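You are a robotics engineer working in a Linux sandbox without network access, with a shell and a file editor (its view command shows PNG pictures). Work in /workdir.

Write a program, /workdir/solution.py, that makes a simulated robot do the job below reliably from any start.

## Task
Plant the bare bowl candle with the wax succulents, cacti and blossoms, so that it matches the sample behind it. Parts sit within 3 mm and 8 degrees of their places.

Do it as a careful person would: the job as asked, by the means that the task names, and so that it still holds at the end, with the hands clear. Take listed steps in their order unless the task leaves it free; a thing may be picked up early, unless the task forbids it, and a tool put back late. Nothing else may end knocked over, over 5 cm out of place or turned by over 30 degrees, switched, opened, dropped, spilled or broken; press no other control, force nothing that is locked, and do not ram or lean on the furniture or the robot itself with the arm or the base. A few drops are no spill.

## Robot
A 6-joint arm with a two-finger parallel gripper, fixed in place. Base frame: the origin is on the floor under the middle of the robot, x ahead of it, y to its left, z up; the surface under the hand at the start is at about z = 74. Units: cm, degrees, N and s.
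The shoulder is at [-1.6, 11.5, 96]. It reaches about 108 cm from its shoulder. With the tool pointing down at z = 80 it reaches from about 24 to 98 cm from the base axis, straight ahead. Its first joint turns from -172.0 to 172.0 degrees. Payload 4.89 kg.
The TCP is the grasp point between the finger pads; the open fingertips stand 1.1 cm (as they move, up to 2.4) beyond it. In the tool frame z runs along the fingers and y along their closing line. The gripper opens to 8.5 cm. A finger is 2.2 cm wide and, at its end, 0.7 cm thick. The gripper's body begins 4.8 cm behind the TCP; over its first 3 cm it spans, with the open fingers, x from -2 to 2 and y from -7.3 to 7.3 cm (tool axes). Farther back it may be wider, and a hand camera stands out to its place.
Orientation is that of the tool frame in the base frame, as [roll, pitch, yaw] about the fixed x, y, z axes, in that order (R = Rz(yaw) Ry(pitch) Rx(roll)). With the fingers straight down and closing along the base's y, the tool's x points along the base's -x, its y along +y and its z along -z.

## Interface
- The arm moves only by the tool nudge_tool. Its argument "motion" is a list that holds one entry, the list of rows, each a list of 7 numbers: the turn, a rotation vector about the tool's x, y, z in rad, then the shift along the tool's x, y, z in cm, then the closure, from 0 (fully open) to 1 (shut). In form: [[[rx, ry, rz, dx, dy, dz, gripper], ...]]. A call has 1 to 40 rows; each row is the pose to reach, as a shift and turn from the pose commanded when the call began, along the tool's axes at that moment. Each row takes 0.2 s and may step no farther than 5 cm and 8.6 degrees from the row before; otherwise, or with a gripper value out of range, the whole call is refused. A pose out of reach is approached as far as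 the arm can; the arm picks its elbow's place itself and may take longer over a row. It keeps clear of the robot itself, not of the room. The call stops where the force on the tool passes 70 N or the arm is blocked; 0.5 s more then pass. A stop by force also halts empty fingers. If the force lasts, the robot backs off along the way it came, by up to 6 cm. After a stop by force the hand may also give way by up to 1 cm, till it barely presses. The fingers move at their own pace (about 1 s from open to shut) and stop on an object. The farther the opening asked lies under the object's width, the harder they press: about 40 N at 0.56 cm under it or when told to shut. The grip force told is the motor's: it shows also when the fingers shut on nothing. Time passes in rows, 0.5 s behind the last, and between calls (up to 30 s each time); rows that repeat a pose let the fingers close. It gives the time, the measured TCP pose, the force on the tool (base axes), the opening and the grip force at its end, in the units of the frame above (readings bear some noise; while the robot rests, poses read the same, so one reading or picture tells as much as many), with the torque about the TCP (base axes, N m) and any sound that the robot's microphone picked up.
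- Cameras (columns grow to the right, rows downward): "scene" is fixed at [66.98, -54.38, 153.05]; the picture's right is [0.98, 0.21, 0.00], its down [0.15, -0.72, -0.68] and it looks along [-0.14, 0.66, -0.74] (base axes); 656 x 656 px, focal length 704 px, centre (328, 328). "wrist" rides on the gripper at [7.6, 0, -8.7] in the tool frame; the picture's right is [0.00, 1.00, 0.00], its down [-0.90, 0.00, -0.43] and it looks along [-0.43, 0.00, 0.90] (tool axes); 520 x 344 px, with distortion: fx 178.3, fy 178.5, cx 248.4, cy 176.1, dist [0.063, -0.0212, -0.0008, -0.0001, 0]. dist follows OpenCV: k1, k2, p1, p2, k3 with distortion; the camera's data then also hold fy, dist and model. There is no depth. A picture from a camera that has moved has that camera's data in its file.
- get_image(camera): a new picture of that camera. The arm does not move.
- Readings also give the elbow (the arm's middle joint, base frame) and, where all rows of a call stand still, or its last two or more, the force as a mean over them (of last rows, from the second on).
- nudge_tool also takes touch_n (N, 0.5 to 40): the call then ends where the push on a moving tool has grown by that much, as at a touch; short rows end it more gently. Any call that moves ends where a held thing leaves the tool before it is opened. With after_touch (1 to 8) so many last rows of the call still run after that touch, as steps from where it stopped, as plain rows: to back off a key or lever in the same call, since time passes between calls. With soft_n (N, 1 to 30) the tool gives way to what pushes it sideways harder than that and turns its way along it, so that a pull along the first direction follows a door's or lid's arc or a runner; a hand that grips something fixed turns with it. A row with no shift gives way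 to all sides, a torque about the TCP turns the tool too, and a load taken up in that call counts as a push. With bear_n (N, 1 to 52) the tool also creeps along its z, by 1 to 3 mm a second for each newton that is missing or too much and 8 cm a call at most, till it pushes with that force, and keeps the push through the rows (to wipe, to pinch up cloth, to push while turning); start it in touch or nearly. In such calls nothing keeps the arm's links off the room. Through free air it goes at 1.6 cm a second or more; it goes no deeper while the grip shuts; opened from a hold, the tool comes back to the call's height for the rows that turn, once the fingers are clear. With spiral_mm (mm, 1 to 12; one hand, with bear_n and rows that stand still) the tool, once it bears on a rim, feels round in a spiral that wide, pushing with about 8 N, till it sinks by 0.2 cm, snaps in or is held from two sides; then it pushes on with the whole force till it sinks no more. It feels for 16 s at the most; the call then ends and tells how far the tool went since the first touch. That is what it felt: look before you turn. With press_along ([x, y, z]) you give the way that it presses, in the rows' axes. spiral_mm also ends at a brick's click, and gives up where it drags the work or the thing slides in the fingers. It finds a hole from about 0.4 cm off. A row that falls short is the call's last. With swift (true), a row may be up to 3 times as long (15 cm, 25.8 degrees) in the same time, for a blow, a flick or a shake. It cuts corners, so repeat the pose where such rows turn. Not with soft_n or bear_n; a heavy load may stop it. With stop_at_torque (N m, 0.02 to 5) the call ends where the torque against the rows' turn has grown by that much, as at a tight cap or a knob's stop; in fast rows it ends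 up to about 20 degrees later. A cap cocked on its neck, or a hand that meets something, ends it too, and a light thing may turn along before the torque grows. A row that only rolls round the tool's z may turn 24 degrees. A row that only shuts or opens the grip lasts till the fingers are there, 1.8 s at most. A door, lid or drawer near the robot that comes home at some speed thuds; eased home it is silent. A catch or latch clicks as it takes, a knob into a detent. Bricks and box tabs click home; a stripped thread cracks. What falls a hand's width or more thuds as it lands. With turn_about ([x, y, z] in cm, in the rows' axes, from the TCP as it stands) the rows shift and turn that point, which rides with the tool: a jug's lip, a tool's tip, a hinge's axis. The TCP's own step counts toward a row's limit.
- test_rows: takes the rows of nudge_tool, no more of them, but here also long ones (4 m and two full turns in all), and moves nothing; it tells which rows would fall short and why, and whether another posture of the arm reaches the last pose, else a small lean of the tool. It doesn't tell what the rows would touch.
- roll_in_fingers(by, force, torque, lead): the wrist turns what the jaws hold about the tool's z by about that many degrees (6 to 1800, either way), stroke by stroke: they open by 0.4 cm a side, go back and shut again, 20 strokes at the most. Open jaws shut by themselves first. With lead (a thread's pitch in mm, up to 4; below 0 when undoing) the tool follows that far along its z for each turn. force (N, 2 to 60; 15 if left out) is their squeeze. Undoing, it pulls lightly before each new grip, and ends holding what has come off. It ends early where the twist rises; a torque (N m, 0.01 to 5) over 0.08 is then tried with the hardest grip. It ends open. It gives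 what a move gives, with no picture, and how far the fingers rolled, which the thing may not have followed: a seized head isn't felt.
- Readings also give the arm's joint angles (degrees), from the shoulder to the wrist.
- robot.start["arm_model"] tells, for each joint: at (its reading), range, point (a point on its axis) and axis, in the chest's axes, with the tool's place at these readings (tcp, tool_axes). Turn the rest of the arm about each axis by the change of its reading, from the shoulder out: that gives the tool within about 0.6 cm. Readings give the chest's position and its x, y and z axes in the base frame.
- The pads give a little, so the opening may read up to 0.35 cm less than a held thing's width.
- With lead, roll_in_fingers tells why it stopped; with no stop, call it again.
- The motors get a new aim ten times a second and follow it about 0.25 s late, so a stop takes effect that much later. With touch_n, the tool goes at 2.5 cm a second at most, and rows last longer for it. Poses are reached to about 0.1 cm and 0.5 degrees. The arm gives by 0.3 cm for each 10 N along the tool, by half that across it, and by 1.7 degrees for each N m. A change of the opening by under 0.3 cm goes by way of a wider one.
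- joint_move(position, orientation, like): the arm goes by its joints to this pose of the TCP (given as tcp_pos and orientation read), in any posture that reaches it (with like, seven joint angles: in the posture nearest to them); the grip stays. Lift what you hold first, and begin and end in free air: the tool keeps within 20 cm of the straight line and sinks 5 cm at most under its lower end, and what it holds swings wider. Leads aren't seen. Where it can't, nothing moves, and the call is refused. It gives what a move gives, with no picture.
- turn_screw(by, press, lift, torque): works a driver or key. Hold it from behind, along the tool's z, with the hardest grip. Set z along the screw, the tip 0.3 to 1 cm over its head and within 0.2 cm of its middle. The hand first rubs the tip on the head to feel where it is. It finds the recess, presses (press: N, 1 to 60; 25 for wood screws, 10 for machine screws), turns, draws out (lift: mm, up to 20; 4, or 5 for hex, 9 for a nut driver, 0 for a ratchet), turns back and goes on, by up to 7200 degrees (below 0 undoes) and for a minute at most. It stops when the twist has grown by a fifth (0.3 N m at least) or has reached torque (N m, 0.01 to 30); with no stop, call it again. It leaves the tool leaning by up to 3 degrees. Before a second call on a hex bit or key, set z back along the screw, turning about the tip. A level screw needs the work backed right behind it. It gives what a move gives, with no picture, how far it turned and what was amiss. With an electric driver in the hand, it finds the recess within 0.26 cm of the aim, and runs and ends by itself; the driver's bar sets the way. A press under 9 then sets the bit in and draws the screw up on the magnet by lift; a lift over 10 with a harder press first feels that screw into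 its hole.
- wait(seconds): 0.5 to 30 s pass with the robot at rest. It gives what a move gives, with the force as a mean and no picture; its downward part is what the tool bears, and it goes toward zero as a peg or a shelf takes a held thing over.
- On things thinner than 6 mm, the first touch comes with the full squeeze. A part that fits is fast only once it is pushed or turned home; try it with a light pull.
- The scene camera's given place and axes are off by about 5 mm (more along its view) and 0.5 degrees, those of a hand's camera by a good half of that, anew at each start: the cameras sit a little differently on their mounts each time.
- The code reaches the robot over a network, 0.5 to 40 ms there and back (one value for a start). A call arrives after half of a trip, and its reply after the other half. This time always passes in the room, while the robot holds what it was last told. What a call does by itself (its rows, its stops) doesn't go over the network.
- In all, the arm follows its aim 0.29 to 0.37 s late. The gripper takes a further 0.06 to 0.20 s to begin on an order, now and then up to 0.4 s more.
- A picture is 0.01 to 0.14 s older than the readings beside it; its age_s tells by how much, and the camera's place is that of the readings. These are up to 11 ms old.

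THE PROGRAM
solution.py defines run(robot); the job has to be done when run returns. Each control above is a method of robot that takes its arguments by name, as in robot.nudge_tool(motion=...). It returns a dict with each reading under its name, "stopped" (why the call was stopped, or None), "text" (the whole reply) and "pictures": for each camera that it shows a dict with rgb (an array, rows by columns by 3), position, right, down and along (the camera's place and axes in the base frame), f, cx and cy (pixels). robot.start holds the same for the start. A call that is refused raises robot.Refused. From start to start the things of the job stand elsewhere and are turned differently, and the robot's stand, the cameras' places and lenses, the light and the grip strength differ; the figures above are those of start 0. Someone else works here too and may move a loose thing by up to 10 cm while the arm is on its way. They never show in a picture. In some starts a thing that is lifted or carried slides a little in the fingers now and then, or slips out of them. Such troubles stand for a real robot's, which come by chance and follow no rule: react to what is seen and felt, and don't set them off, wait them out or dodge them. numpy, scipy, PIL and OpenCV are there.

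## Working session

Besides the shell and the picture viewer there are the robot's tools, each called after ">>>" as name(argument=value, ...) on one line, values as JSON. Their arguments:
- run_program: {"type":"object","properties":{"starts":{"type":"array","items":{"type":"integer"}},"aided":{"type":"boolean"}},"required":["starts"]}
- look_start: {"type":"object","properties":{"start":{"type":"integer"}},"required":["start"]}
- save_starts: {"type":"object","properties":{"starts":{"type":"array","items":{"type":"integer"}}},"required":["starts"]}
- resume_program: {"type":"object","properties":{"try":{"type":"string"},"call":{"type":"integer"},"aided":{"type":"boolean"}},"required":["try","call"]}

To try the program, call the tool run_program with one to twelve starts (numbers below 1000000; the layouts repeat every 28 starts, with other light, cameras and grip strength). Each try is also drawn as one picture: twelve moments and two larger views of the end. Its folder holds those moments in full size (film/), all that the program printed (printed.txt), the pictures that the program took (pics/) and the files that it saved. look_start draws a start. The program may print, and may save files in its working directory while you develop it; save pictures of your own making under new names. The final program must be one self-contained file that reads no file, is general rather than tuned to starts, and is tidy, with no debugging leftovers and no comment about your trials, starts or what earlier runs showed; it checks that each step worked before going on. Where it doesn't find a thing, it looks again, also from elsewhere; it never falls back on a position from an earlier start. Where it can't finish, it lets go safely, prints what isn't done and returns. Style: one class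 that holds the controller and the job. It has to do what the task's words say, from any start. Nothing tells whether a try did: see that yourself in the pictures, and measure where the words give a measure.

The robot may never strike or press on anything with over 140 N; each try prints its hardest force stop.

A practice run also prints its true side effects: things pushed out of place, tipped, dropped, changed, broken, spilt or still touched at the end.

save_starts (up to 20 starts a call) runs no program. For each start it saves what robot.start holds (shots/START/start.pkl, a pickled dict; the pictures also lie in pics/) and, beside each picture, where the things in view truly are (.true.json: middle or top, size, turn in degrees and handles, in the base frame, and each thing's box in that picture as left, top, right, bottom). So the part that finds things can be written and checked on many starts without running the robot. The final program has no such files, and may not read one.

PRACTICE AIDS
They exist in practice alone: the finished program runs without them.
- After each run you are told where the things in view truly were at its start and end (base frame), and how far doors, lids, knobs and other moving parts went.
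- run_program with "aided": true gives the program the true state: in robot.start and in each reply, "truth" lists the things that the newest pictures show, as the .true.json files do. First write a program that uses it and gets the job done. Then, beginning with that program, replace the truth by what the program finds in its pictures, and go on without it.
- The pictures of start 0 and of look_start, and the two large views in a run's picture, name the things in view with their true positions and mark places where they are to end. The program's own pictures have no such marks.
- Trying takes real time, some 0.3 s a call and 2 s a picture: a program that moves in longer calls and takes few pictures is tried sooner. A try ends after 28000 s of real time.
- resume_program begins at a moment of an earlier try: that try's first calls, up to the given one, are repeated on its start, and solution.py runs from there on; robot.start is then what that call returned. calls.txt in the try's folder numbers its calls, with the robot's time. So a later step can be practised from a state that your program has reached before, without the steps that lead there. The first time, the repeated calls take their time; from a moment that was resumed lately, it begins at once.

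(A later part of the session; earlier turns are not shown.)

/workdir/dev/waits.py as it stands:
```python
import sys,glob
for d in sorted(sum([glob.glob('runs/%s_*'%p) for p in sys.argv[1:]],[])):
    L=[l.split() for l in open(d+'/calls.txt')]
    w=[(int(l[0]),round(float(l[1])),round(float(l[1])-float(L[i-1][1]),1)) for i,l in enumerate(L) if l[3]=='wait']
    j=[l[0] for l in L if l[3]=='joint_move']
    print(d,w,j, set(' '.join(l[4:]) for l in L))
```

>>> run_program(starts=[644,645,646,647,648,649,650,651,652,653,654,655], aided=false)

```text
start 644: the program ran to its end; ended at 873 s after 515 calls; force stops 0; side effects: none; picture: runs/029_start644/film.png
truly, at the start (base frame, cm): green wax succulent middle [63.3, -13.0, 77.1], turned -90.0 degrees; purple wax succulent middle [63.3, 21.0, 77.0], turned -90.0 degrees; teal wax succulent middle [63.3, -22.0, 77.0], turned -90.0 degrees; pink wax ball cactus middle [47.2, 4.9, 77.0], turned -30.0 degrees; yellow wax succulent middle [55.3, 21.0, 77.0], turned -90.0 degrees; orange wax ball cactus middle [43.5, -20.6, 75.6], turned -35.0 degrees; red wax succulent middle [67.0, 24.5, 76.7], turned -22.0 degrees; blue wax succulent middle [53.1, -11.1, 76.2], turned 13.0 degrees; green wax column cactus middle [79.6, 28.9, 78.6], turned -75.0 degrees; pink wax blossom middle [71.3, 21.0, 76.7], turned -90.0 degrees; white wax blossom middle [55.3, -22.0, 76.7], turned -90.0 degrees
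truly, at the end (base frame, cm): green wax succulent middle [56.8, 1.5, 79.8], turned -89.0 degrees; purple wax succulent middle [60.3, -2.1, 79.7], turned -90.0 degrees; teal wax succulent middle [65.4, -2.1, 79.7], turned -90.0 degrees; pink wax ball cactus middle [68.9, 1.5, 81.0], turned 13.0 degrees; yellow wax succulent middle [69.0, 6.5, 79.7], turned -90.0 degrees; orange wax ball cactus middle [65.4, 10.1, 81.0], turned 117.0 degrees; red wax succulent middle [60.2, 10.1, 79.8], turned -86.0 degrees; blue wax succulent middle [56.7, 6.5, 79.8], turned -89.0 degrees; green wax column cactus middle [62.8, 4.0, 82.6], turned -89.0 degrees; pink wax blossom middle [62.8, 4.0, 85.9], turned -85.0 degrees; white wax blossom middle [68.8, 1.4, 82.7], turned -90.0 degrees; bare bowl candle middle [62.8, 4.0, 77.3], turned -90.0 degrees; bowl candle board middle [62.3, 4.0, 75.4], turned -90.0 degrees
All parts are planted as in the sample.

start 645: the program ran to its end; ended at 727 s after 415 calls; force stops 0; side effects: none; picture: runs/029_start645/film.png
truly, at the start (base frame, cm): green wax succulent middle [63.3, -13.0, 77.1], turned -90.0 degrees; purple wax succulent middle [63.3, 21.0, 77.0], turned -90.0 degrees; teal wax succulent middle [64.5, -19.5, 76.2], turned 85.0 degrees; pink wax ball cactus middle [76.9, 35.5, 77.0], turned 136.0 degrees; yellow wax succulent middle [55.3, 21.0, 77.0], turned -90.0 degrees; orange wax ball cactus middle [71.8, -19.2, 77.9], turned -132.0 degrees; red wax succulent middle [77.9, 24.6, 75.8], turned 66.0 degrees; blue wax succulent middle [55.3, -13.0, 77.1], turned -90.0 degrees; green wax column cactus middle [64.2, 39.9, 78.6], turned 158.0 degrees; pink wax blossom middle [71.3, 21.0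, 76.7], turned -90.0 degrees; white wax blossom middle [55.3, -22.0, 76.7], turned -90.0 degrees; bare bowl candle middle [62.8, 4.0, 77.3], turned -90.0 degrees; bowl candle board middle [62.3, 4.0, 75.4], turned -90.0 degrees; sample bowl candle middle [87.8, 9.9, 81.7], turned -92.0 degrees
truly, at the end (base frame, cm): green wax succulent middle [56.6, 1.4, 79.8], turned -91.0 degrees; purple wax succulent middle [60.2, -2.2, 79.7], turned -90.0 degrees; teal wax succulent middle [65.3, -2.1, 79.7], turned -89.0 degrees; pink wax ball cactus middle [68.8, 1.5, 81.0], turned 168.0 degrees; yellow wax succulent middle [68.7, 6.6, 79.7], turned -89.0 degrees; orange wax ball cactus middle [65.1, 10.1, 81.0], turned -116.0 degrees; red wax succulent middle [60.1, 10.1, 79.8], turned -88.0 degrees; blue wax succulent middle [56.5, 6.4, 79.8], turned -90.0 degrees; green wax column cactus middle [62.7, 4.0, 82.6], turned 116.0 degrees; pink wax blossom middle [62.6, 3.9, 85.9], turned -90.0 degrees; white wax blossom middle [68.7, 1.4, 82.7], turned -90.0 degrees; bare bowl candle middle [62.6, 4.0, 77.3], turned -89.0 degrees; bowl candle board middle [62.3, 4.0, 75.4], turned -90.0 degrees
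All parts are planted as in the sample.

start 646: the program ran to its end; ended at 687 s after 415 calls; force stops 0; side effects: none; picture: runs/029_start646/film.png
truly, at the start (base frame, cm): green wax succulent middle [75.2, 28.5, 77.1], turned -45.0 degrees; purple wax succulent middle [51.1, 52.5, 77.0], turned -45.0 degrees; teal wax succulent middle [78.8, 22.1, 76.2], turned 104.0 degrees; pink wax ball cactus middle [37.3, 41.1, 77.0], turned 140.0 degrees; yellow wax succulent middle [45.5, 46.9, 77.0], turned -45.0 degrees; orange wax ball cactus middle [87.3, 30.4, 77.9], turned -125.0 degrees; red wax succulent middle [50.4, 64.6, 77.1], turned -45.0 degrees; blue wax succulent middle [63.1, 17.1, 75.8], turned -9.0 degrees; green wax column cactus middle [58.0, 70.6, 78.6], turned -17.0 degrees; pink wax blossom middle [56.8, 58.2, 76.7], turned -45.0 degrees; white wax blossom middle [75.9, 16.5, 76.7], turned -45.0 degrees
truly, at the end (base frame, cm): green wax succulent middle [60.2, 34.1, 79.8], turned -47.0 degrees; purple wax succulent middle [65.3, 34.1, 79.7], turned -45.0 degrees; teal wax succulent middle [68.9, 37.6, 79.7], turned -45.0 degrees; pink wax ball cactus middle [68.9, 42.7, 81.0], turned 135.0 degrees; yellow wax succulent middle [65.3, 46.3, 79.7], turned -43.0 degrees; orange wax ball cactus middle [60.3, 46.3, 81.0], turned -97.0 degrees; red wax succulent middle [56.7, 42.7, 79.8], turned -45.0 degrees; blue wax succulent middle [56.7, 37.6, 79.8], turned -45.0 degrees; green wax column cactus middle [62.8, 40.2, 82.6], turned -45.0 degrees; pink wax blossom middle [62.8, 40.2, 85.9], turned -44.0 degrees; white wax blossom middle [68.9, 42.6, 82.7], turned -46.0 degrees; bare bowl candle middle [62.8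, 40.2, 77.3], turned -45.0 degrees; bowl candle board middle [62.4, 39.8, 75.4], turned -45.0 degrees
All parts are planted as in the sample.

start 647: the program ran to its end; ended at 992 s after 611 calls; force stops 0; side effects: none; picture: runs/029_start647/film.png
truly, at the start (base frame, cm): green wax succulent middle [75.2, 21.5, 77.1], turned -45.0 degrees; purple wax succulent middle [51.1, 45.5, 77.0], turned -45.0 degrees; teal wax succulent middle [83.8, 21.5, 76.6], turned 113.0 degrees; pink wax ball cactus middle [35.3, 42.5, 77.9], turned -24.0 degrees; yellow wax succulent middle [46.3, 42.5, 76.2], turned -9.0 degrees; orange wax ball cactus middle [81.1, 2.8, 77.0], turned -167.0 degrees; red wax succulent middle [52.1, 50.6, 76.7], turned -84.0 degrees; blue wax succulent middle [72.1, 19.7, 76.8], turned 21.0 degrees; green wax column cactus middle [38.1, 49.5, 76.4], turned -109.0 degrees; pink wax blossom middle [56.8, 51.1, 76.7], turned -45.0 degrees; white wax blossom middle [75.9, 9.4, 76.7], turned -45.0 degrees; bare bowl candle middle [62.8, 33.1, 77.3], turned -45.0 degrees; bowl candle board middle [62.4, 32.7, 75.4], turned -45.0 degrees
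truly, at the end (base frame, cm): green wax succulent middle [60.3, 27.0, 79.8], turned -46.0 degrees; purple wax succulent middle [65.3, 27.0, 79.7], turned -45.0 degrees; teal wax succulent middle [68.9, 30.6, 79.7], turned -45.0 degrees; pink wax ball cactus middle [69.0, 35.6, 81.0], turned -19.0 degrees; yellow wax succulent middle [65.3, 39.2, 79.7], turned -43.0 degrees; orange wax ball cactus middle [60.3, 39.2, 81.0], turned -122.0 degrees; red wax succulent middle [56.7, 35.6, 79.8], turned -45.0 degrees; blue wax succulent middle [56.7, 30.6, 79.8], turned -46.0 degrees; green wax column cactus middle [62.9, 33.1, 82.6], turned -95.0 degrees; pink wax blossom middle [62.9, 33.1, 85.9], turned -44.0 degrees; white wax blossom middle [69.0, 35.6, 82.7], turned -45.0 degrees; bare bowl candle middle [62.8, 33.1, 77.3], turned -45.0 degrees; bowl candle board middle [62.4, 32.7, 75.4], turned -45.0 degrees
All parts are planted as in the sample.

start 648: the program ran to its end; ended at 637 s after 384 calls; force stops 0; side effects: none; picture: runs/029_start648/film.png
truly, at the start (base frame, cm): green wax succulent middle [63.3, -23.0, 77.1], turned -90.0 degrees; purple wax succulent middle [63.3, 11.0, 77.0], turned -90.0 degrees; teal wax succulent middle [63.3, -32.0, 77.0], turned -90.0 degrees; pink wax ball cactus middle [77.4, 27.4, 77.0], turned -166.0 degrees; yellow wax succulent middle [55.3, 11.0, 77.0], turned -90.0 degrees; orange wax ball cactus middle [55.0, -38.9, 77.9], turned 91.0 degrees; red wax succulent middle [71.3, 20.0, 77.1], turned -90.0 degrees; blue wax succulent middle [55.3, -23.0, 77.1], turned -90.0 degrees; green wax column cactus middle [67.0, 29.3, 78.6], turned -115.0 degrees; pink wax blossom middle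 [71.3, 11.0, 76.7], turned -90.0 degrees; white wax blossom middle [55.3, -32.0, 76.7], turned -90.0 degrees
truly, at the end (base frame, cm): green wax succulent middle [56.7, -8.6, 79.8], turned -90.0 degrees; purple wax succulent middle [60.3, -12.1, 79.7], turned -91.0 degrees; teal wax succulent middle [65.3, -12.1, 79.7], turned -90.0 degrees; pink wax ball cactus middle [68.9, -8.6, 81.0], turned -143.0 degrees; yellow wax succulent middle [69.0, -3.5, 79.7], turned -90.0 degrees; orange wax ball cactus middle [65.4, 0.1, 81.0], turned 115.0 degrees; red wax succulent middle [60.3, 0.1, 79.8], turned -89.0 degrees; blue wax succulent middle [56.8, -3.5, 79.8], turned -90.0 degrees; green wax column cactus middle [62.9, -6.0, 82.6], turned -143.0 degrees; pink wax blossom middle [62.9, -6.1, 85.9], turned -87.0 degrees; white wax blossom middle [68.9, -8.6, 82.7], turned -88.0 degrees; bare bowl candle middle [62.8, -6.0, 77.3], turned -90.0 degrees; bowl candle board middle [62.3, -6.0, 75.4], turned -90.0 degrees
All parts are planted as in the sample.

start 649: the program ran to its end; ended at 666 s after 397 calls; force stops 0; side effects: none; picture: runs/029_start649/film.png
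truly, at the start (base frame, cm): green wax succulent middle [68.3, -3.0, 77.1], turned -90.0 degrees; purple wax succulent middle [68.3, 31.0, 77.0], turned -90.0 degrees; teal wax succulent middle [68.3, -12.0, 77.0], turned -90.0 degrees; pink wax ball cactus middle [63.7, 37.6, 77.9], turned -73.0 degrees; yellow wax succulent middle [57.8, 29.8, 76.2], turned -78.0 degrees; orange wax ball cactus middle [64.7, -17.6, 77.9], turned -25.0 degrees; red wax succulent middle [76.3, 40.0, 77.1], turned -90.0 degrees; blue wax succulent middle [60.3, -3.0, 77.1], turned -90.0 degrees; green wax column cactus middle [51.8, 21.6, 78.6], turned 149.0 degrees; pink wax blossom middle [76.3, 31.0, 76.7], turned -90.0 degrees; white wax blossom middle [60.3, -12.0, 76.7], turned -90.0 degrees; bare bowl candle middle [67.8, 14.0, 77.3], turned -90.0 degrees; bowl candle board middle [67.3, 14.0, 75.4], turned -90.0 degrees
truly, at the end (base frame, cm): green wax succulent middle [61.8, 11.5, 79.8], turned -90.0 degrees; purple wax succulent middle [65.4, 7.9, 79.7], turned -90.0 degrees; teal wax succulent middle [70.4, 7.9, 79.7], turned -90.0 degrees; pink wax ball cactus middle [73.9, 11.4, 81.0], turned 12.0 degrees; yellow wax succulent middle [73.9, 16.5, 79.7], turned -91.0 degrees; orange wax ball cactus middle [70.4, 20.1, 81.0], turned 13.0 degrees; red wax succulent middle [65.4, 20.1, 79.8], turned -90.0 degrees; blue wax succulent middle [61.8, 16.5, 79.8], turned -90.0 degrees; green wax column cactus middle [67.9, 14.0, 82.6], turned 141.0 degrees; pink wax blossom middle [68.0, 14.1, 85.9], turned -91.0 degrees; white wax blossom middle [73.9, 11.3, 82.7], turned -88.0 degrees; bare bowl candle middle [67.9, 14.0, 77.3], turned -90.0 degrees; bowl candle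 board middle [67.3, 14.0, 75.4], turned -90.0 degrees
All parts are planted as in the sample.

start 650: the program ran to its end; ended at 732 s after 421 calls; force stops 0; side effects: none; picture: runs/029_start650/film.png
truly, at the start (base frame, cm): green wax succulent middle [63.3, -13.0, 77.1], turned -90.0 degrees; purple wax succulent middle [60.5, 20.7, 76.2], turned -76.0 degrees; teal wax succulent middle [63.3, -22.0, 77.0], turned -90.0 degrees; pink wax ball cactus middle [47.2, 24.8, 77.0], turned -36.0 degrees; yellow wax succulent middle [55.3, 21.0, 77.0], turned -90.0 degrees; orange wax ball cactus middle [74.7, -19.8, 77.9], turned 114.0 degrees; red wax succulent middle [69.5, 23.3, 76.7], turned 92.0 degrees; blue wax succulent middle [55.3, -13.0, 77.1], turned -90.0 degrees; green wax column cactus middle [63.9, 39.3, 78.6], turned -23.0 degrees; pink wax blossom middle [71.4, 21.0, 76.7], turned -71.0 degrees; white wax blossom middle [55.3, -22.0, 76.7], turned -90.0 degrees; bare bowl candle middle [62.8, 4.0, 77.3], turned -90.0 degrees; bowl candle board middle [62.3, 4.0, 75.4], turned -90.0 degrees
truly, at the end (base frame, cm): green wax succulent middle [56.8, 1.5, 79.8], turned -90.0 degrees; purple wax succulent middle [60.4, -2.1, 79.7], turned -90.0 degrees; teal wax succulent middle [65.4, -2.2, 79.7], turned -90.0 degrees; pink wax ball cactus middle [69.0, 1.4, 81.0], turned -39.0 degrees; yellow wax succulent middle [68.9, 6.6, 79.7], turned -89.0 degrees; orange wax ball cactus middle [65.4, 10.0, 81.0], turned 64.0 degrees; red wax succulent middle [60.3, 10.1, 79.8], turned -92.0 degrees; blue wax succulent middle [56.8, 6.5, 79.8], turned -93.0 degrees; green wax column cactus middle [62.9, 4.0, 82.6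], turned -64.0 degrees; pink wax blossom middle [62.9, 3.9, 85.9], turned -90.0 degrees; white wax blossom middle [69.0, 1.4, 82.7], turned -89.0 degrees; bare bowl candle middle [62.8, 4.0, 77.3], turned -90.0 degrees; bowl candle board middle [62.3, 4.0, 75.4], turned -90.0 degrees
All parts are planted as in the sample.

start 651: the program ran to its end; ended at 608 s after 371 calls; force stops 0; side effects: none; picture: runs/029_start651/film.png
truly, at the start (base frame, cm): green wax succulent middle [63.3, -13.0, 77.1], turned -90.0 degrees; purple wax succulent middle [63.3, 21.0, 77.0], turned -90.0 degrees; teal wax succulent middle [63.3, -22.0, 77.0], turned -90.0 degrees; pink wax ball cactus middle [51.7, 29.5, 77.9], turned 57.0 degrees; yellow wax succulent middle [55.3, 21.0, 77.0], turned -90.0 degrees; orange wax ball cactus middle [72.2, -22.0, 77.9], turned -2.0 degrees; red wax succulent middle [71.3, 30.0, 77.1], turned -90.0 degrees; blue wax succulent middle [55.3, -13.0, 77.1], turned -90.0 degrees; green wax column cactus middle [57.8, 26.6, 76.4], turned 102.0 degrees; pink wax blossom middle [71.3, 21.0, 76.7], turned -90.0 degrees; white wax blossom middle [55.3, -22.0, 76.7], turned -90.0 degrees; bare bowl candle middle [62.8, 4.0, 77.3], turned -90.0 degrees; bowl candle board middle [62.3, 4.0, 75.4], turned -90.0 degrees
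truly, at the end (base frame, cm): green wax succulent middle [56.8, 1.5, 79.8], turned -90.0 degrees; purple wax succulent middle [60.3, -2.1, 79.7], turned -91.0 degrees; teal wax succulent middle [65.4, -2.1, 79.7], turned -90.0 degrees; pink wax ball cactus middle [68.9, 1.5, 81.0], turned 115.0 degrees; yellow wax succulent middle [68.9, 6.5, 79.7], turned -90.0 degrees; orange wax ball cactus middle [65.3, 10.1, 81.0], turned 12.0 degrees; red wax succulent middle [60.3, 10.1, 79.8], turned -90.0 degrees; blue wax succulent middle [56.7, 6.5, 79.8], turned -90.0 degrees; green wax column cactus middle [62.9, 4.1, 82.6], turned 91.0 degrees; pink wax blossom middle [62.9, 4.1, 85.9], turned -90.0 degrees; white wax blossom middle [68.8, 1.5, 82.7], turned -85.0 degrees; bare bowl candle middle [62.8, 4.0, 77.3], turned -90.0 degrees; bowl candle board middle [62.3, 4.0, 75.4], turned -90.0 degrees
All parts are planted as in the sample.

start 652: the program ran to its end; ended at 650 s after 394 calls; force stops 0; side effects: none; picture: runs/029_start652/film.png
truly, at the start (base frame, cm): green wax succulent middle [68.6, -17.5, 76.7], turned -58.0 degrees; purple wax succulent middle [63.3, 21.0, 77.0], turned -90.0 degrees; teal wax succulent middle [63.3, -22.0, 77.0], turned -90.0 degrees; pink wax ball cactus middle [46.9, 0.9, 77.0], turned -52.0 degrees; yellow wax succulent middle [55.3, 21.0, 77.0], turned -90.0 degrees; orange wax ball cactus middle [55.1, -29.8, 77.9], turned 173.0 degrees; red wax succulent middle [71.3, 30.0, 77.1], turned -90.0 degrees; blue wax succulent middle [55.3, -13.0, 77.1], turned -90.0 degrees; green wax column cactus middle [78.8, 34.1, 78.6], turned -77.0 degrees; pink wax blossom middle [71.3, 21.0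, 76.7], turned -90.0 degrees; white wax blossom middle [55.3, -22.0, 76.7], turned -90.0 degrees; bare bowl candle middle [62.8, 4.0, 77.3], turned -90.0 degrees; bowl candle board middle [62.3, 4.0, 75.4], turned -90.0 degrees
truly, at the end (base frame, cm): green wax succulent middle [56.8, 1.5, 79.8], turned -90.0 degrees; purple wax succulent middle [60.3, -2.1, 79.7], turned -90.0 degrees; teal wax succulent middle [65.4, -2.1, 79.7], turned -90.0 degrees; pink wax ball cactus middle [69.0, 1.5, 81.0], turned -13.0 degrees; yellow wax succulent middle [69.0, 6.6, 79.7], turned -89.0 degrees; orange wax ball cactus middle [65.4, 10.1, 81.0], turned 115.0 degrees; red wax succulent middle [60.3, 10.1, 79.8], turned -91.0 degrees; blue wax succulent middle [56.7, 6.5, 79.8], turned -91.0 degrees; green wax column cactus middle [62.9, 4.0, 82.6], turned -90.0 degrees; pink wax blossom middle [62.9, 4.0, 85.9], turned -88.0 degrees; white wax blossom middle [69.0, 1.5, 82.7], turned -89.0 degrees; bare bowl candle middle [62.8, 4.0, 77.3], turned -90.0 degrees; bowl candle board middle [62.3, 4.0, 75.4], turned -90.0 degrees
All parts are planted as in the sample.

start 653: the program ran to its end; ended at 635 s after 394 calls; force stops 0; side effects: none; picture: runs/029_start653/film.png
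truly, at the start (base frame, cm): green wax succulent middle [63.3, -13.0, 77.1], turned -90.0 degrees; purple wax succulent middle [63.3, 21.0, 77.0], turned -90.0 degrees; teal wax succulent middle [65.6, -20.3, 76.2], turned -19.0 degrees; pink wax ball cactus middle [80.2, 24.8, 77.0], turned -113.0 degrees; yellow wax succulent middle [55.3, 21.0, 77.0], turned -90.0 degrees; orange wax ball cactus middle [71.1, -25.5, 77.9], turned -34.0 degrees; red wax succulent middle [73.3, 26.2, 76.7], turned -95.0 degrees; blue wax succulent middle [55.3, -13.0, 77.1], turned -90.0 degrees; green wax column cactus middle [60.1, 30.6, 76.4], turned -177.0 degrees; pink wax blossom middle [71.3, 21.0, 76.7], turned -90.0 degrees; white wax blossom middle [55.3, -22.0, 76.7], turned -90.0 degrees; bare bowl candle middle [62.8, 4.0, 77.3], turned -90.0 degrees; bowl candle board middle [62.3, 4.0, 75.4], turned -90.0 degrees; sample bowl candle middle [88.8, 3.7, 81.7], turned -89.0 degrees
truly, at the end (base frame, cm): green wax succulent middle [56.7, 1.5, 79.8], turned -91.0 degrees; purple wax succulent middle [60.3, -2.0, 79.7], turned -90.0 degrees; teal wax succulent middle [65.3, -2.1, 79.7], turned -90.0 degrees; pink wax ball cactus middle [68.9, 1.5, 81.0], turned -167.0 degrees; yellow wax succulent middle [69.0, 6.5, 79.7], turned -90.0 degrees; orange wax ball cactus middle [65.4, 10.2, 81.0], turned 39.0 degrees; red wax succulent middle [60.4, 10.2, 79.8], turned -89.0 degrees; blue wax succulent middle [56.8, 6.6, 79.8], turned -90.0 degrees; green wax column cactus middle [62.9, 4.0, 82.6], turned 116.0 degrees; pink wax blossom middle [62.9, 4.1, 85.9], turned -88.0 degrees; white wax blossom middle [68.9, 1.5, 82.7], turned -89.0 degrees; bare bowl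 candle middle [62.8, 4.0, 77.3], turned -90.0 degrees; bowl candle board middle [62.3, 4.0, 75.4], turned -90.0 degrees
All parts are planted as in the sample.

start 654: the program ran to its end; ended at 589 s after 373 calls; force stops 0; side effects: none; picture: runs/029_start654/film.png
truly, at the start (base frame, cm): green wax succulent middle [63.3, -13.0, 77.1], turned -90.0 degrees; purple wax succulent middle [63.3, 21.0, 77.0], turned -90.0 degrees; teal wax succulent middle [63.3, -22.0, 77.0], turned -90.0 degrees; pink wax ball cactus middle [52.6, 33.5, 77.9], turned -169.0 degrees; yellow wax succulent middle [57.0, 23.3, 76.2], turned 176.0 degrees; orange wax ball cactus middle [66.0, -31.3, 77.0], turned 101.0 degrees; red wax succulent middle [71.3, 30.0, 77.1], turned -90.0 degrees; blue wax succulent middle [55.3, -13.0, 77.1], turned -90.0 degrees; green wax column cactus middle [47.0, 26.5, 78.6], turned 147.0 degrees; pink wax blossom middle [71.3, 21.0, 76.7], turned -90.0 degrees; white wax blossom middle [55.3, -22.0, 76.7], turned -90.0 degrees; bare bowl candle middle [62.8, 4.0, 77.3], turned -90.0 degrees; bowl candle board middle [62.3, 4.0, 75.4], turned -90.0 degrees
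truly, at the end (base frame, cm): green wax succulent middle [56.7, 1.4, 79.8], turned -90.0 degrees; purple wax succulent middle [60.3, -2.2, 79.7], turned -90.0 degrees; teal wax succulent middle [65.4, -2.1, 79.7], turned -89.0 degrees; pink wax ball cactus middle [68.9, 1.4, 81.0], turned -140.0 degrees; yellow wax succulent middle [68.9, 6.5, 79.7], turned -90.0 degrees; orange wax ball cactus middle [65.3, 10.0, 81.0], turned 139.0 degrees; red wax succulent middle [60.3, 10.0, 79.8], turned -90.0 degrees; blue wax succulent middle [56.7, 6.5, 79.8], turned -90.0 degrees; green wax column cactus middle [62.9, 4.0, 82.6], turned 119.0 degrees; pink wax blossom middle [62.9, 4.0, 85.9], turned -90.0 degrees; white wax blossom middle [68.9, 1.3, 82.7], turned -90.0 degrees; bare bowl candle middle [62.8, 4.0, 77.3], turned -90.0 degrees; bowl candle board middle [62.3, 4.0, 75.4], turned -90.0 degrees
All parts are planted as in the sample.

start 655: the program ran to its end; ended at 838 s after 480 calls; force stops 0; side effects: none; picture: runs/029_start655/film.png
truly, at the start (base frame, cm): green wax succulent middle [68.9, -18.5, 76.7], turned -32.0 degrees; purple wax succulent middle [68.3, 21.0, 77.0], turned -90.0 degrees; teal wax succulent middle [65.1, -28.1, 76.6], turned -131.0 degrees; pink wax ball cactus middle [57.4, 30.7, 77.9], turned -11.0 degrees; yellow wax succulent middle [60.3, 21.0, 77.0], turned -90.0 degrees; orange wax ball cactus middle [81.5, -21.6, 77.0], turned -163.0 degrees; red wax succulent middle [76.3, 30.0, 77.1], turned -90.0 degrees; blue wax succulent middle [60.3, -13.0, 77.1], turned -90.0 degrees; green wax column cactus middle [84.5, 19.7, 78.6], turned 172.0 degrees; pink wax blossom middle [76.3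, 21.0, 76.7], turned -90.0 degrees; white wax blossom middle [60.3, -22.0, 76.7], turned -90.0 degrees
truly, at the end (base frame, cm): green wax succulent middle [61.7, 1.5, 79.8], turned -89.0 degrees; purple wax succulent middle [65.3, -2.2, 79.7], turned -90.0 degrees; teal wax succulent middle [70.3, -2.2, 79.7], turned -90.0 degrees; pink wax ball cactus middle [73.9, 1.4, 81.0], turned -37.0 degrees; yellow wax succulent middle [73.9, 6.4, 79.7], turned -91.0 degrees; orange wax ball cactus middle [70.4, 10.0, 81.0], turned -142.0 degrees; red wax succulent middle [65.3, 10.1, 79.8], turned -89.0 degrees; blue wax succulent middle [61.7, 6.4, 79.8], turned -90.0 degrees; green wax column cactus middle [67.8, 3.9, 82.6], turned 167.0 degrees; pink wax blossom middle [67.8, 3.8, 85.9], turned -89.0 degrees; white wax blossom middle [73.9, 1.3, 82.7], turned -90.0 degrees; bare bowl candle middle [67.8, 4.0, 77.3], turned -90.0 degrees; bowl candle board middle [67.3, 4.0, 75.4], turned -90.0 degrees
All parts are planted as in the sample.
```

```bash
cd /workdir && cmp solution.py dev/solution_028.py && echo same && wc -l solution.py && ls runs | tail -5 && python3 dev/waits.py 028 029
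```

```text
same
1453 solution.py
029_start651
029_start652
029_start653
029_start654
029_start655
runs/028_start632 [] ['17', '31'] {''}
runs/028_start633 [] ['17', '31'] {''}
runs/028_start634 [(195, 318, 5.6)] ['17'] {''}
runs/028_start635 [] ['23'] {''}
runs/028_start636 [] ['17', '25'] {''}
runs/028_start637 [] ['27'] {''}
runs/028_start638 [] ['17', '31'] {''}
runs/028_start639 [] ['17', '31'] {''}
runs/028_start640 [] [] {''}
runs/028_start641 [] ['17', '31'] {''}
runs/028_start642 [] [] {''}
runs/028_start643 [] [] {''}
runs/029_start644 [] [] {''}
runs/029_start645 [] [] {''}
runs/029_start646 [] ['17', '31'] {''}
runs/029_start647 [] ['17', '31'] {''}
runs/029_start648 [] [] {''}
runs/029_start649 [] ['17'] {''}
runs/029_start650 [] [] {''}
runs/029_start651 [] [] {''}
runs/029_start652 [] [] {''}
runs/029_start653 [] [] {''}
runs/029_start654 [] [] {''}
runs/029_start655 [] ['27'] {''}
```

>>> run_program(starts=[656,657,658,659])

```text
start 656: the program ran to its end; ended at 667 s after 414 calls; force stops 0; side effects: none; picture: runs/030_start656/film.png
truly, at the start (base frame, cm): green wax succulent middle [63.3, -8.0, 77.1], turned -90.0 degrees; purple wax succulent middle [63.3, 26.0, 77.0], turned -90.0 degrees; teal wax succulent middle [63.3, -17.0, 77.0], turned -90.0 degrees; pink wax ball cactus middle [64.5, 42.2, 76.4], turned 62.0 degrees; yellow wax succulent middle [57.6, 27.6, 76.2], turned 111.0 degrees; orange wax ball cactus middle [72.7, -18.7, 77.9], turned 72.0 degrees; red wax succulent middle [71.3, 35.0, 77.1], turned -90.0 degrees; blue wax succulent middle [55.3, -8.0, 77.1], turned -90.0 degrees; green wax column cactus middle [46.0, 23.6, 78.6], turned 118.0 degrees; pink wax blossom middle [71.3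, 26.0, 76.7], turned -90.0 degrees; white wax blossom middle [55.3, -17.0, 76.7], turned -90.0 degrees; bare bowl candle middle [62.8, 9.0, 77.3], turned -90.0 degrees; bowl candle board middle [62.3, 9.0, 75.4], turned -90.0 degrees
truly, at the end (base frame, cm): green wax succulent middle [56.7, 6.4, 79.8], turned -89.0 degrees; purple wax succulent middle [60.3, 2.9, 79.7], turned -86.0 degrees; teal wax succulent middle [65.4, 2.9, 79.7], turned -89.0 degrees; pink wax ball cactus middle [68.9, 6.4, 81.0], turned -116.0 degrees; yellow wax succulent middle [68.9, 11.5, 79.7], turned -90.0 degrees; orange wax ball cactus middle [65.3, 15.0, 81.0], turned 90.0 degrees; red wax succulent middle [60.3, 15.1, 79.8], turned -89.0 degrees; blue wax succulent middle [56.7, 11.5, 79.8], turned -90.0 degrees; green wax column cactus middle [62.8, 9.0, 82.6], turned 90.0 degrees; pink wax blossom middle [62.9, 8.9, 85.9], turned -91.0 degrees; white wax blossom middle [68.9, 6.3, 82.7], turned -88.0 degrees; bare bowl candle middle [62.8, 9.0, 77.3], turned -90.0 degrees; bowl candle board middle [62.3, 9.0, 75.4], turned -90.0 degrees
All parts are planted as in the sample.

start 657: the program ran to its end; ended at 746 s after 436 calls; force stops 0; side effects: none; picture: runs/030_start657/film.png
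truly, at the start (base frame, cm): green wax succulent middle [64.4, -10.7, 76.2], turned -45.0 degrees; purple wax succulent middle [65.0, 23.7, 76.2], turned 48.0 degrees; teal wax succulent middle [63.3, -17.0, 77.0], turned -90.0 degrees; pink wax ball cactus middle [47.1, 31.9, 77.0], turned -54.0 degrees; yellow wax succulent middle [58.1, 26.3, 76.2], turned -160.0 degrees; orange wax ball cactus middle [47.7, -2.7, 77.0], turned -98.0 degrees; red wax succulent middle [69.5, 31.8, 76.7], turned 69.0 degrees; blue wax succulent middle [55.3, -8.0, 77.1], turned -90.0 degrees; green wax column cactus middle [63.1, 41.6, 76.4], turned -111.0 degrees; pink wax blossom middle [71.3, 26.0, 76.7], turned -90.0 degrees; white wax blossom middle [55.3, -17.0, 76.7], turned -90.0 degrees; bare bowl candle middle [62.8, 9.0, 77.3], turned -90.0 degrees; bowl candle board middle [62.3, 9.0, 75.4], turned -90.0 degrees
truly, at the end (base frame, cm): green wax succulent middle [56.7, 6.4, 79.8], turned -90.0 degrees; purple wax succulent middle [60.3, 2.9, 79.7], turned -91.0 degrees; teal wax succulent middle [65.4, 2.9, 79.7], turned -89.0 degrees; pink wax ball cactus middle [68.9, 6.5, 81.0], turned -12.0 degrees; yellow wax succulent middle [68.9, 11.6, 79.7], turned -90.0 degrees; orange wax ball cactus middle [65.4, 15.1, 81.0], turned -90.0 degrees; red wax succulent middle [60.3, 15.2, 79.8], turned -90.0 degrees; blue wax succulent middle [56.8, 11.5, 79.8], turned -91.0 degrees; green wax column cactus middle [62.9, 9.0, 82.6], turned -64.0 degrees; pink wax blossom middle [62.9, 9.1, 85.9], turned -90.0 degrees; white wax blossom middle [68.9, 6.5, 82.7], turned -89.0 degrees; bare bowl candle middle [62.8, 9.0, 77.3], turned -90.0 degrees; bowl candle board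 middle [62.3, 9.0, 75.4], turned -90.0 degrees
All parts are planted as in the sample.

start 658: the program ran to its end; ended at 776 s after 456 calls; force stops 0; side effects: none; picture: runs/030_start658/film.png
truly, at the start (base frame, cm): green wax succulent middle [68.3, -28.0, 77.1], turned -90.0 degrees; purple wax succulent middle [68.3, 6.0, 77.0], turned -90.0 degrees; teal wax succulent middle [68.3, -37.0, 77.0], turned -90.0 degrees; pink wax ball cactus middle [85.8, 16.5, 77.0], turned -140.0 degrees; yellow wax succulent middle [60.3, 6.0, 77.0], turned -90.0 degrees; orange wax ball cactus middle [81.0, -28.6, 77.0], turned 4.0 degrees; red wax succulent middle [74.6, 11.1, 76.7], turned 31.0 degrees; blue wax succulent middle [65.8, -22.4, 76.7], turned -55.0 degrees; green wax column cactus middle [64.8, 19.7, 76.4], turned -58.0 degrees; pink wax blossom middle [76.3, 6.0, 76.7], turned -90.0 degrees; white wax blossom middle [60.3, -37.0, 76.7], turned -90.0 degrees
truly, at the end (base frame, cm): green wax succulent middle [61.8, -13.5, 79.8], turned -91.0 degrees; purple wax succulent middle [65.3, -17.1, 79.7], turned -88.0 degrees; teal wax succulent middle [70.3, -17.1, 79.7], turned -90.0 degrees; pink wax ball cactus middle [73.9, -13.6, 81.0], turned 167.0 degrees; yellow wax succulent middle [73.9, -8.5, 79.7], turned -90.0 degrees; orange wax ball cactus middle [70.3, -4.9, 81.0], turned 90.0 degrees; red wax succulent middle [65.3, -4.9, 79.8], turned -90.0 degrees; blue wax succulent middle [61.7, -8.4, 79.8], turned -89.0 degrees; green wax column cactus middle [67.8, -11.0, 82.6], turned -167.0 degrees; pink wax blossom middle [67.8, -11.1, 85.9], turned -91.0 degrees; white wax blossom middle [73.8, -13.7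, 82.7], turned -87.0 degrees; bare bowl candle middle [67.8, -11.0, 77.3], turned -90.0 degrees; bowl candle board middle [67.3, -11.0, 75.4], turned -90.0 degrees
All parts are planted as in the sample.

start 659: the program ran to its end; ended at 664 s after 399 calls; force stops 0; side effects: none; picture: runs/030_start659/film.png
truly, at the start (base frame, cm): green wax succulent middle [63.3, -18.0, 77.1], turned -90.0 degrees; purple wax succulent middle [63.8, 18.8, 76.2], turned -76.0 degrees; teal wax succulent middle [63.3, -27.0, 77.0], turned -90.0 degrees; pink wax ball cactus middle [68.6, 34.8, 77.0], turned 154.0 degrees; yellow wax succulent middle [55.3, 15.9, 77.0], turned -90.0 degrees; orange wax ball cactus middle [75.7, -15.9, 77.0], turned -89.0 degrees; red wax succulent middle [71.3, 25.0, 77.1], turned -90.0 degrees; blue wax succulent middle [55.3, -18.0, 77.1], turned -90.0 degrees; green wax column cactus middle [54.0, 19.7, 76.4], turned 70.0 degrees; pink wax blossom middle [71.3, 16.0, 76.7], turned -90.0 degrees; white wax blossom middle [55.3, -27.0, 76.7], turned -90.0 degrees; bare bowl candle middle [62.8, -1.0, 77.3], turned -90.0 degrees; bowl candle board middle [62.3, -1.0, 75.4], turned -90.0 degrees
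truly, at the end (base frame, cm): green wax succulent middle [56.7, -3.6, 79.8], turned -89.0 degrees; purple wax succulent middle [60.3, -7.2, 79.7], turned -90.0 degrees; teal wax succulent middle [65.3, -7.2, 79.7], turned -90.0 degrees; pink wax ball cactus middle [68.9, -3.6, 81.0], turned 65.0 degrees; yellow wax succulent middle [68.9, 1.5, 79.7], turned -91.0 degrees; orange wax ball cactus middle [65.3, 5.0, 81.0], turned -89.0 degrees; red wax succulent middle [60.3, 5.1, 79.8], turned -89.0 degrees; blue wax succulent middle [56.7, 1.5, 79.8], turned -90.0 degrees; green wax column cactus middle [62.8, -1.0, 82.6], turned 142.0 degrees; pink wax blossom middle [62.7, -1.0, 85.9], turned -90.0 degrees; white wax blossom middle [69.0, -3.7, 82.7], turned -90.0 degrees; bare bowl candle middle [62.8, -1.0, 77.3], turned -90.0 degrees; bowl candle board middle [62.3, -1.0, 75.4], turned -90.0 degrees
All parts are planted as in the sample.
```

```bash
cd /workdir && python3 dev/waits.py 030 && for d in runs/028_start634 runs/029_start647 runs/030_start65*; do echo == $d; cat $d/printed.txt; done; ls dev | head -80
```

```text
runs/030_start656 [] [] {''}
runs/030_start657 [] [] {''}
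runs/030_start658 [] ['23'] {''}
runs/030_start659 [] [] {''}
== runs/028_start634
All parts are planted as in the sample.
== runs/029_start647
All parts are planted as in the sample.
== runs/030_start656
All parts are planted as in the sample.
== runs/030_start657
All parts are planted as in the sample.
== runs/030_start658
All parts are planted as in the sample.
== runs/030_start659
All parts are planted as in the sample.
D2.pkl
arm.py
base.py
bl.py
blds.py
bowl.py
collect.py
core.py
creep_part.py
drop_blossoms.py
ds.py
fault_part.py
flip_part.py
good_011.py
ins.py
lg.sh
logrun.py
near.py
replay.py
rl.py
slides.py
solution_014.py
solution_021.py
solution_025.py
solution_028.py
src_011
src_014
src_017
src_019
src_020
src_022
src_024
src_025
src_028
sub.py
t_bl.py
t_blossom.py
t_find.py
t_hand.py
t_plan.py
t_pose.py
t_reach.py
t_ref.py
t_ref2.py
t_spin.py
top_views.py
tr.py
vw.py
waits.py
x1.py
yaw_cases.py
yawds.py
```

View /workdir/runs/030_start658/film.png

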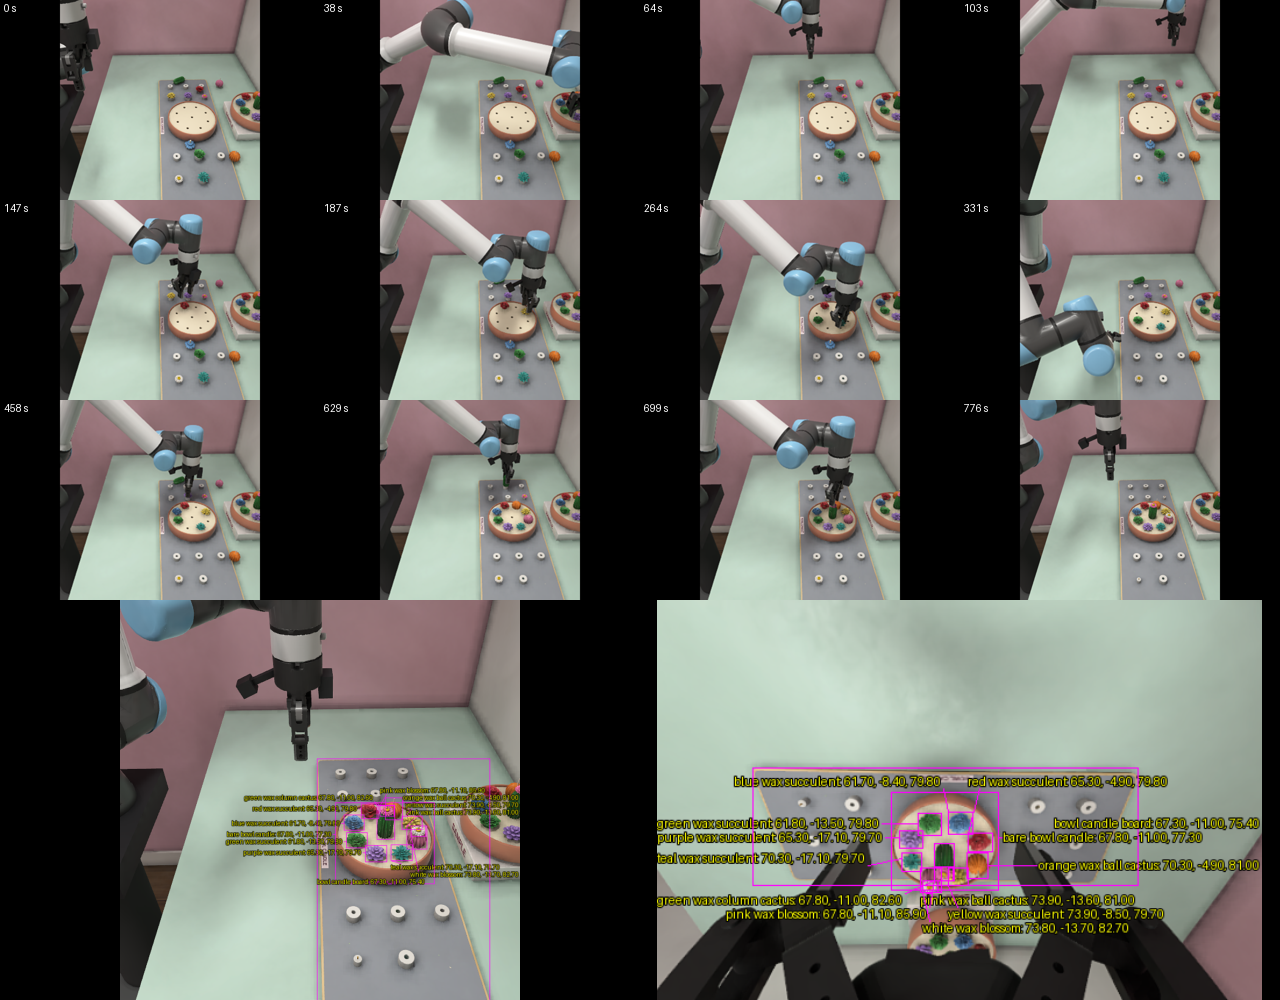

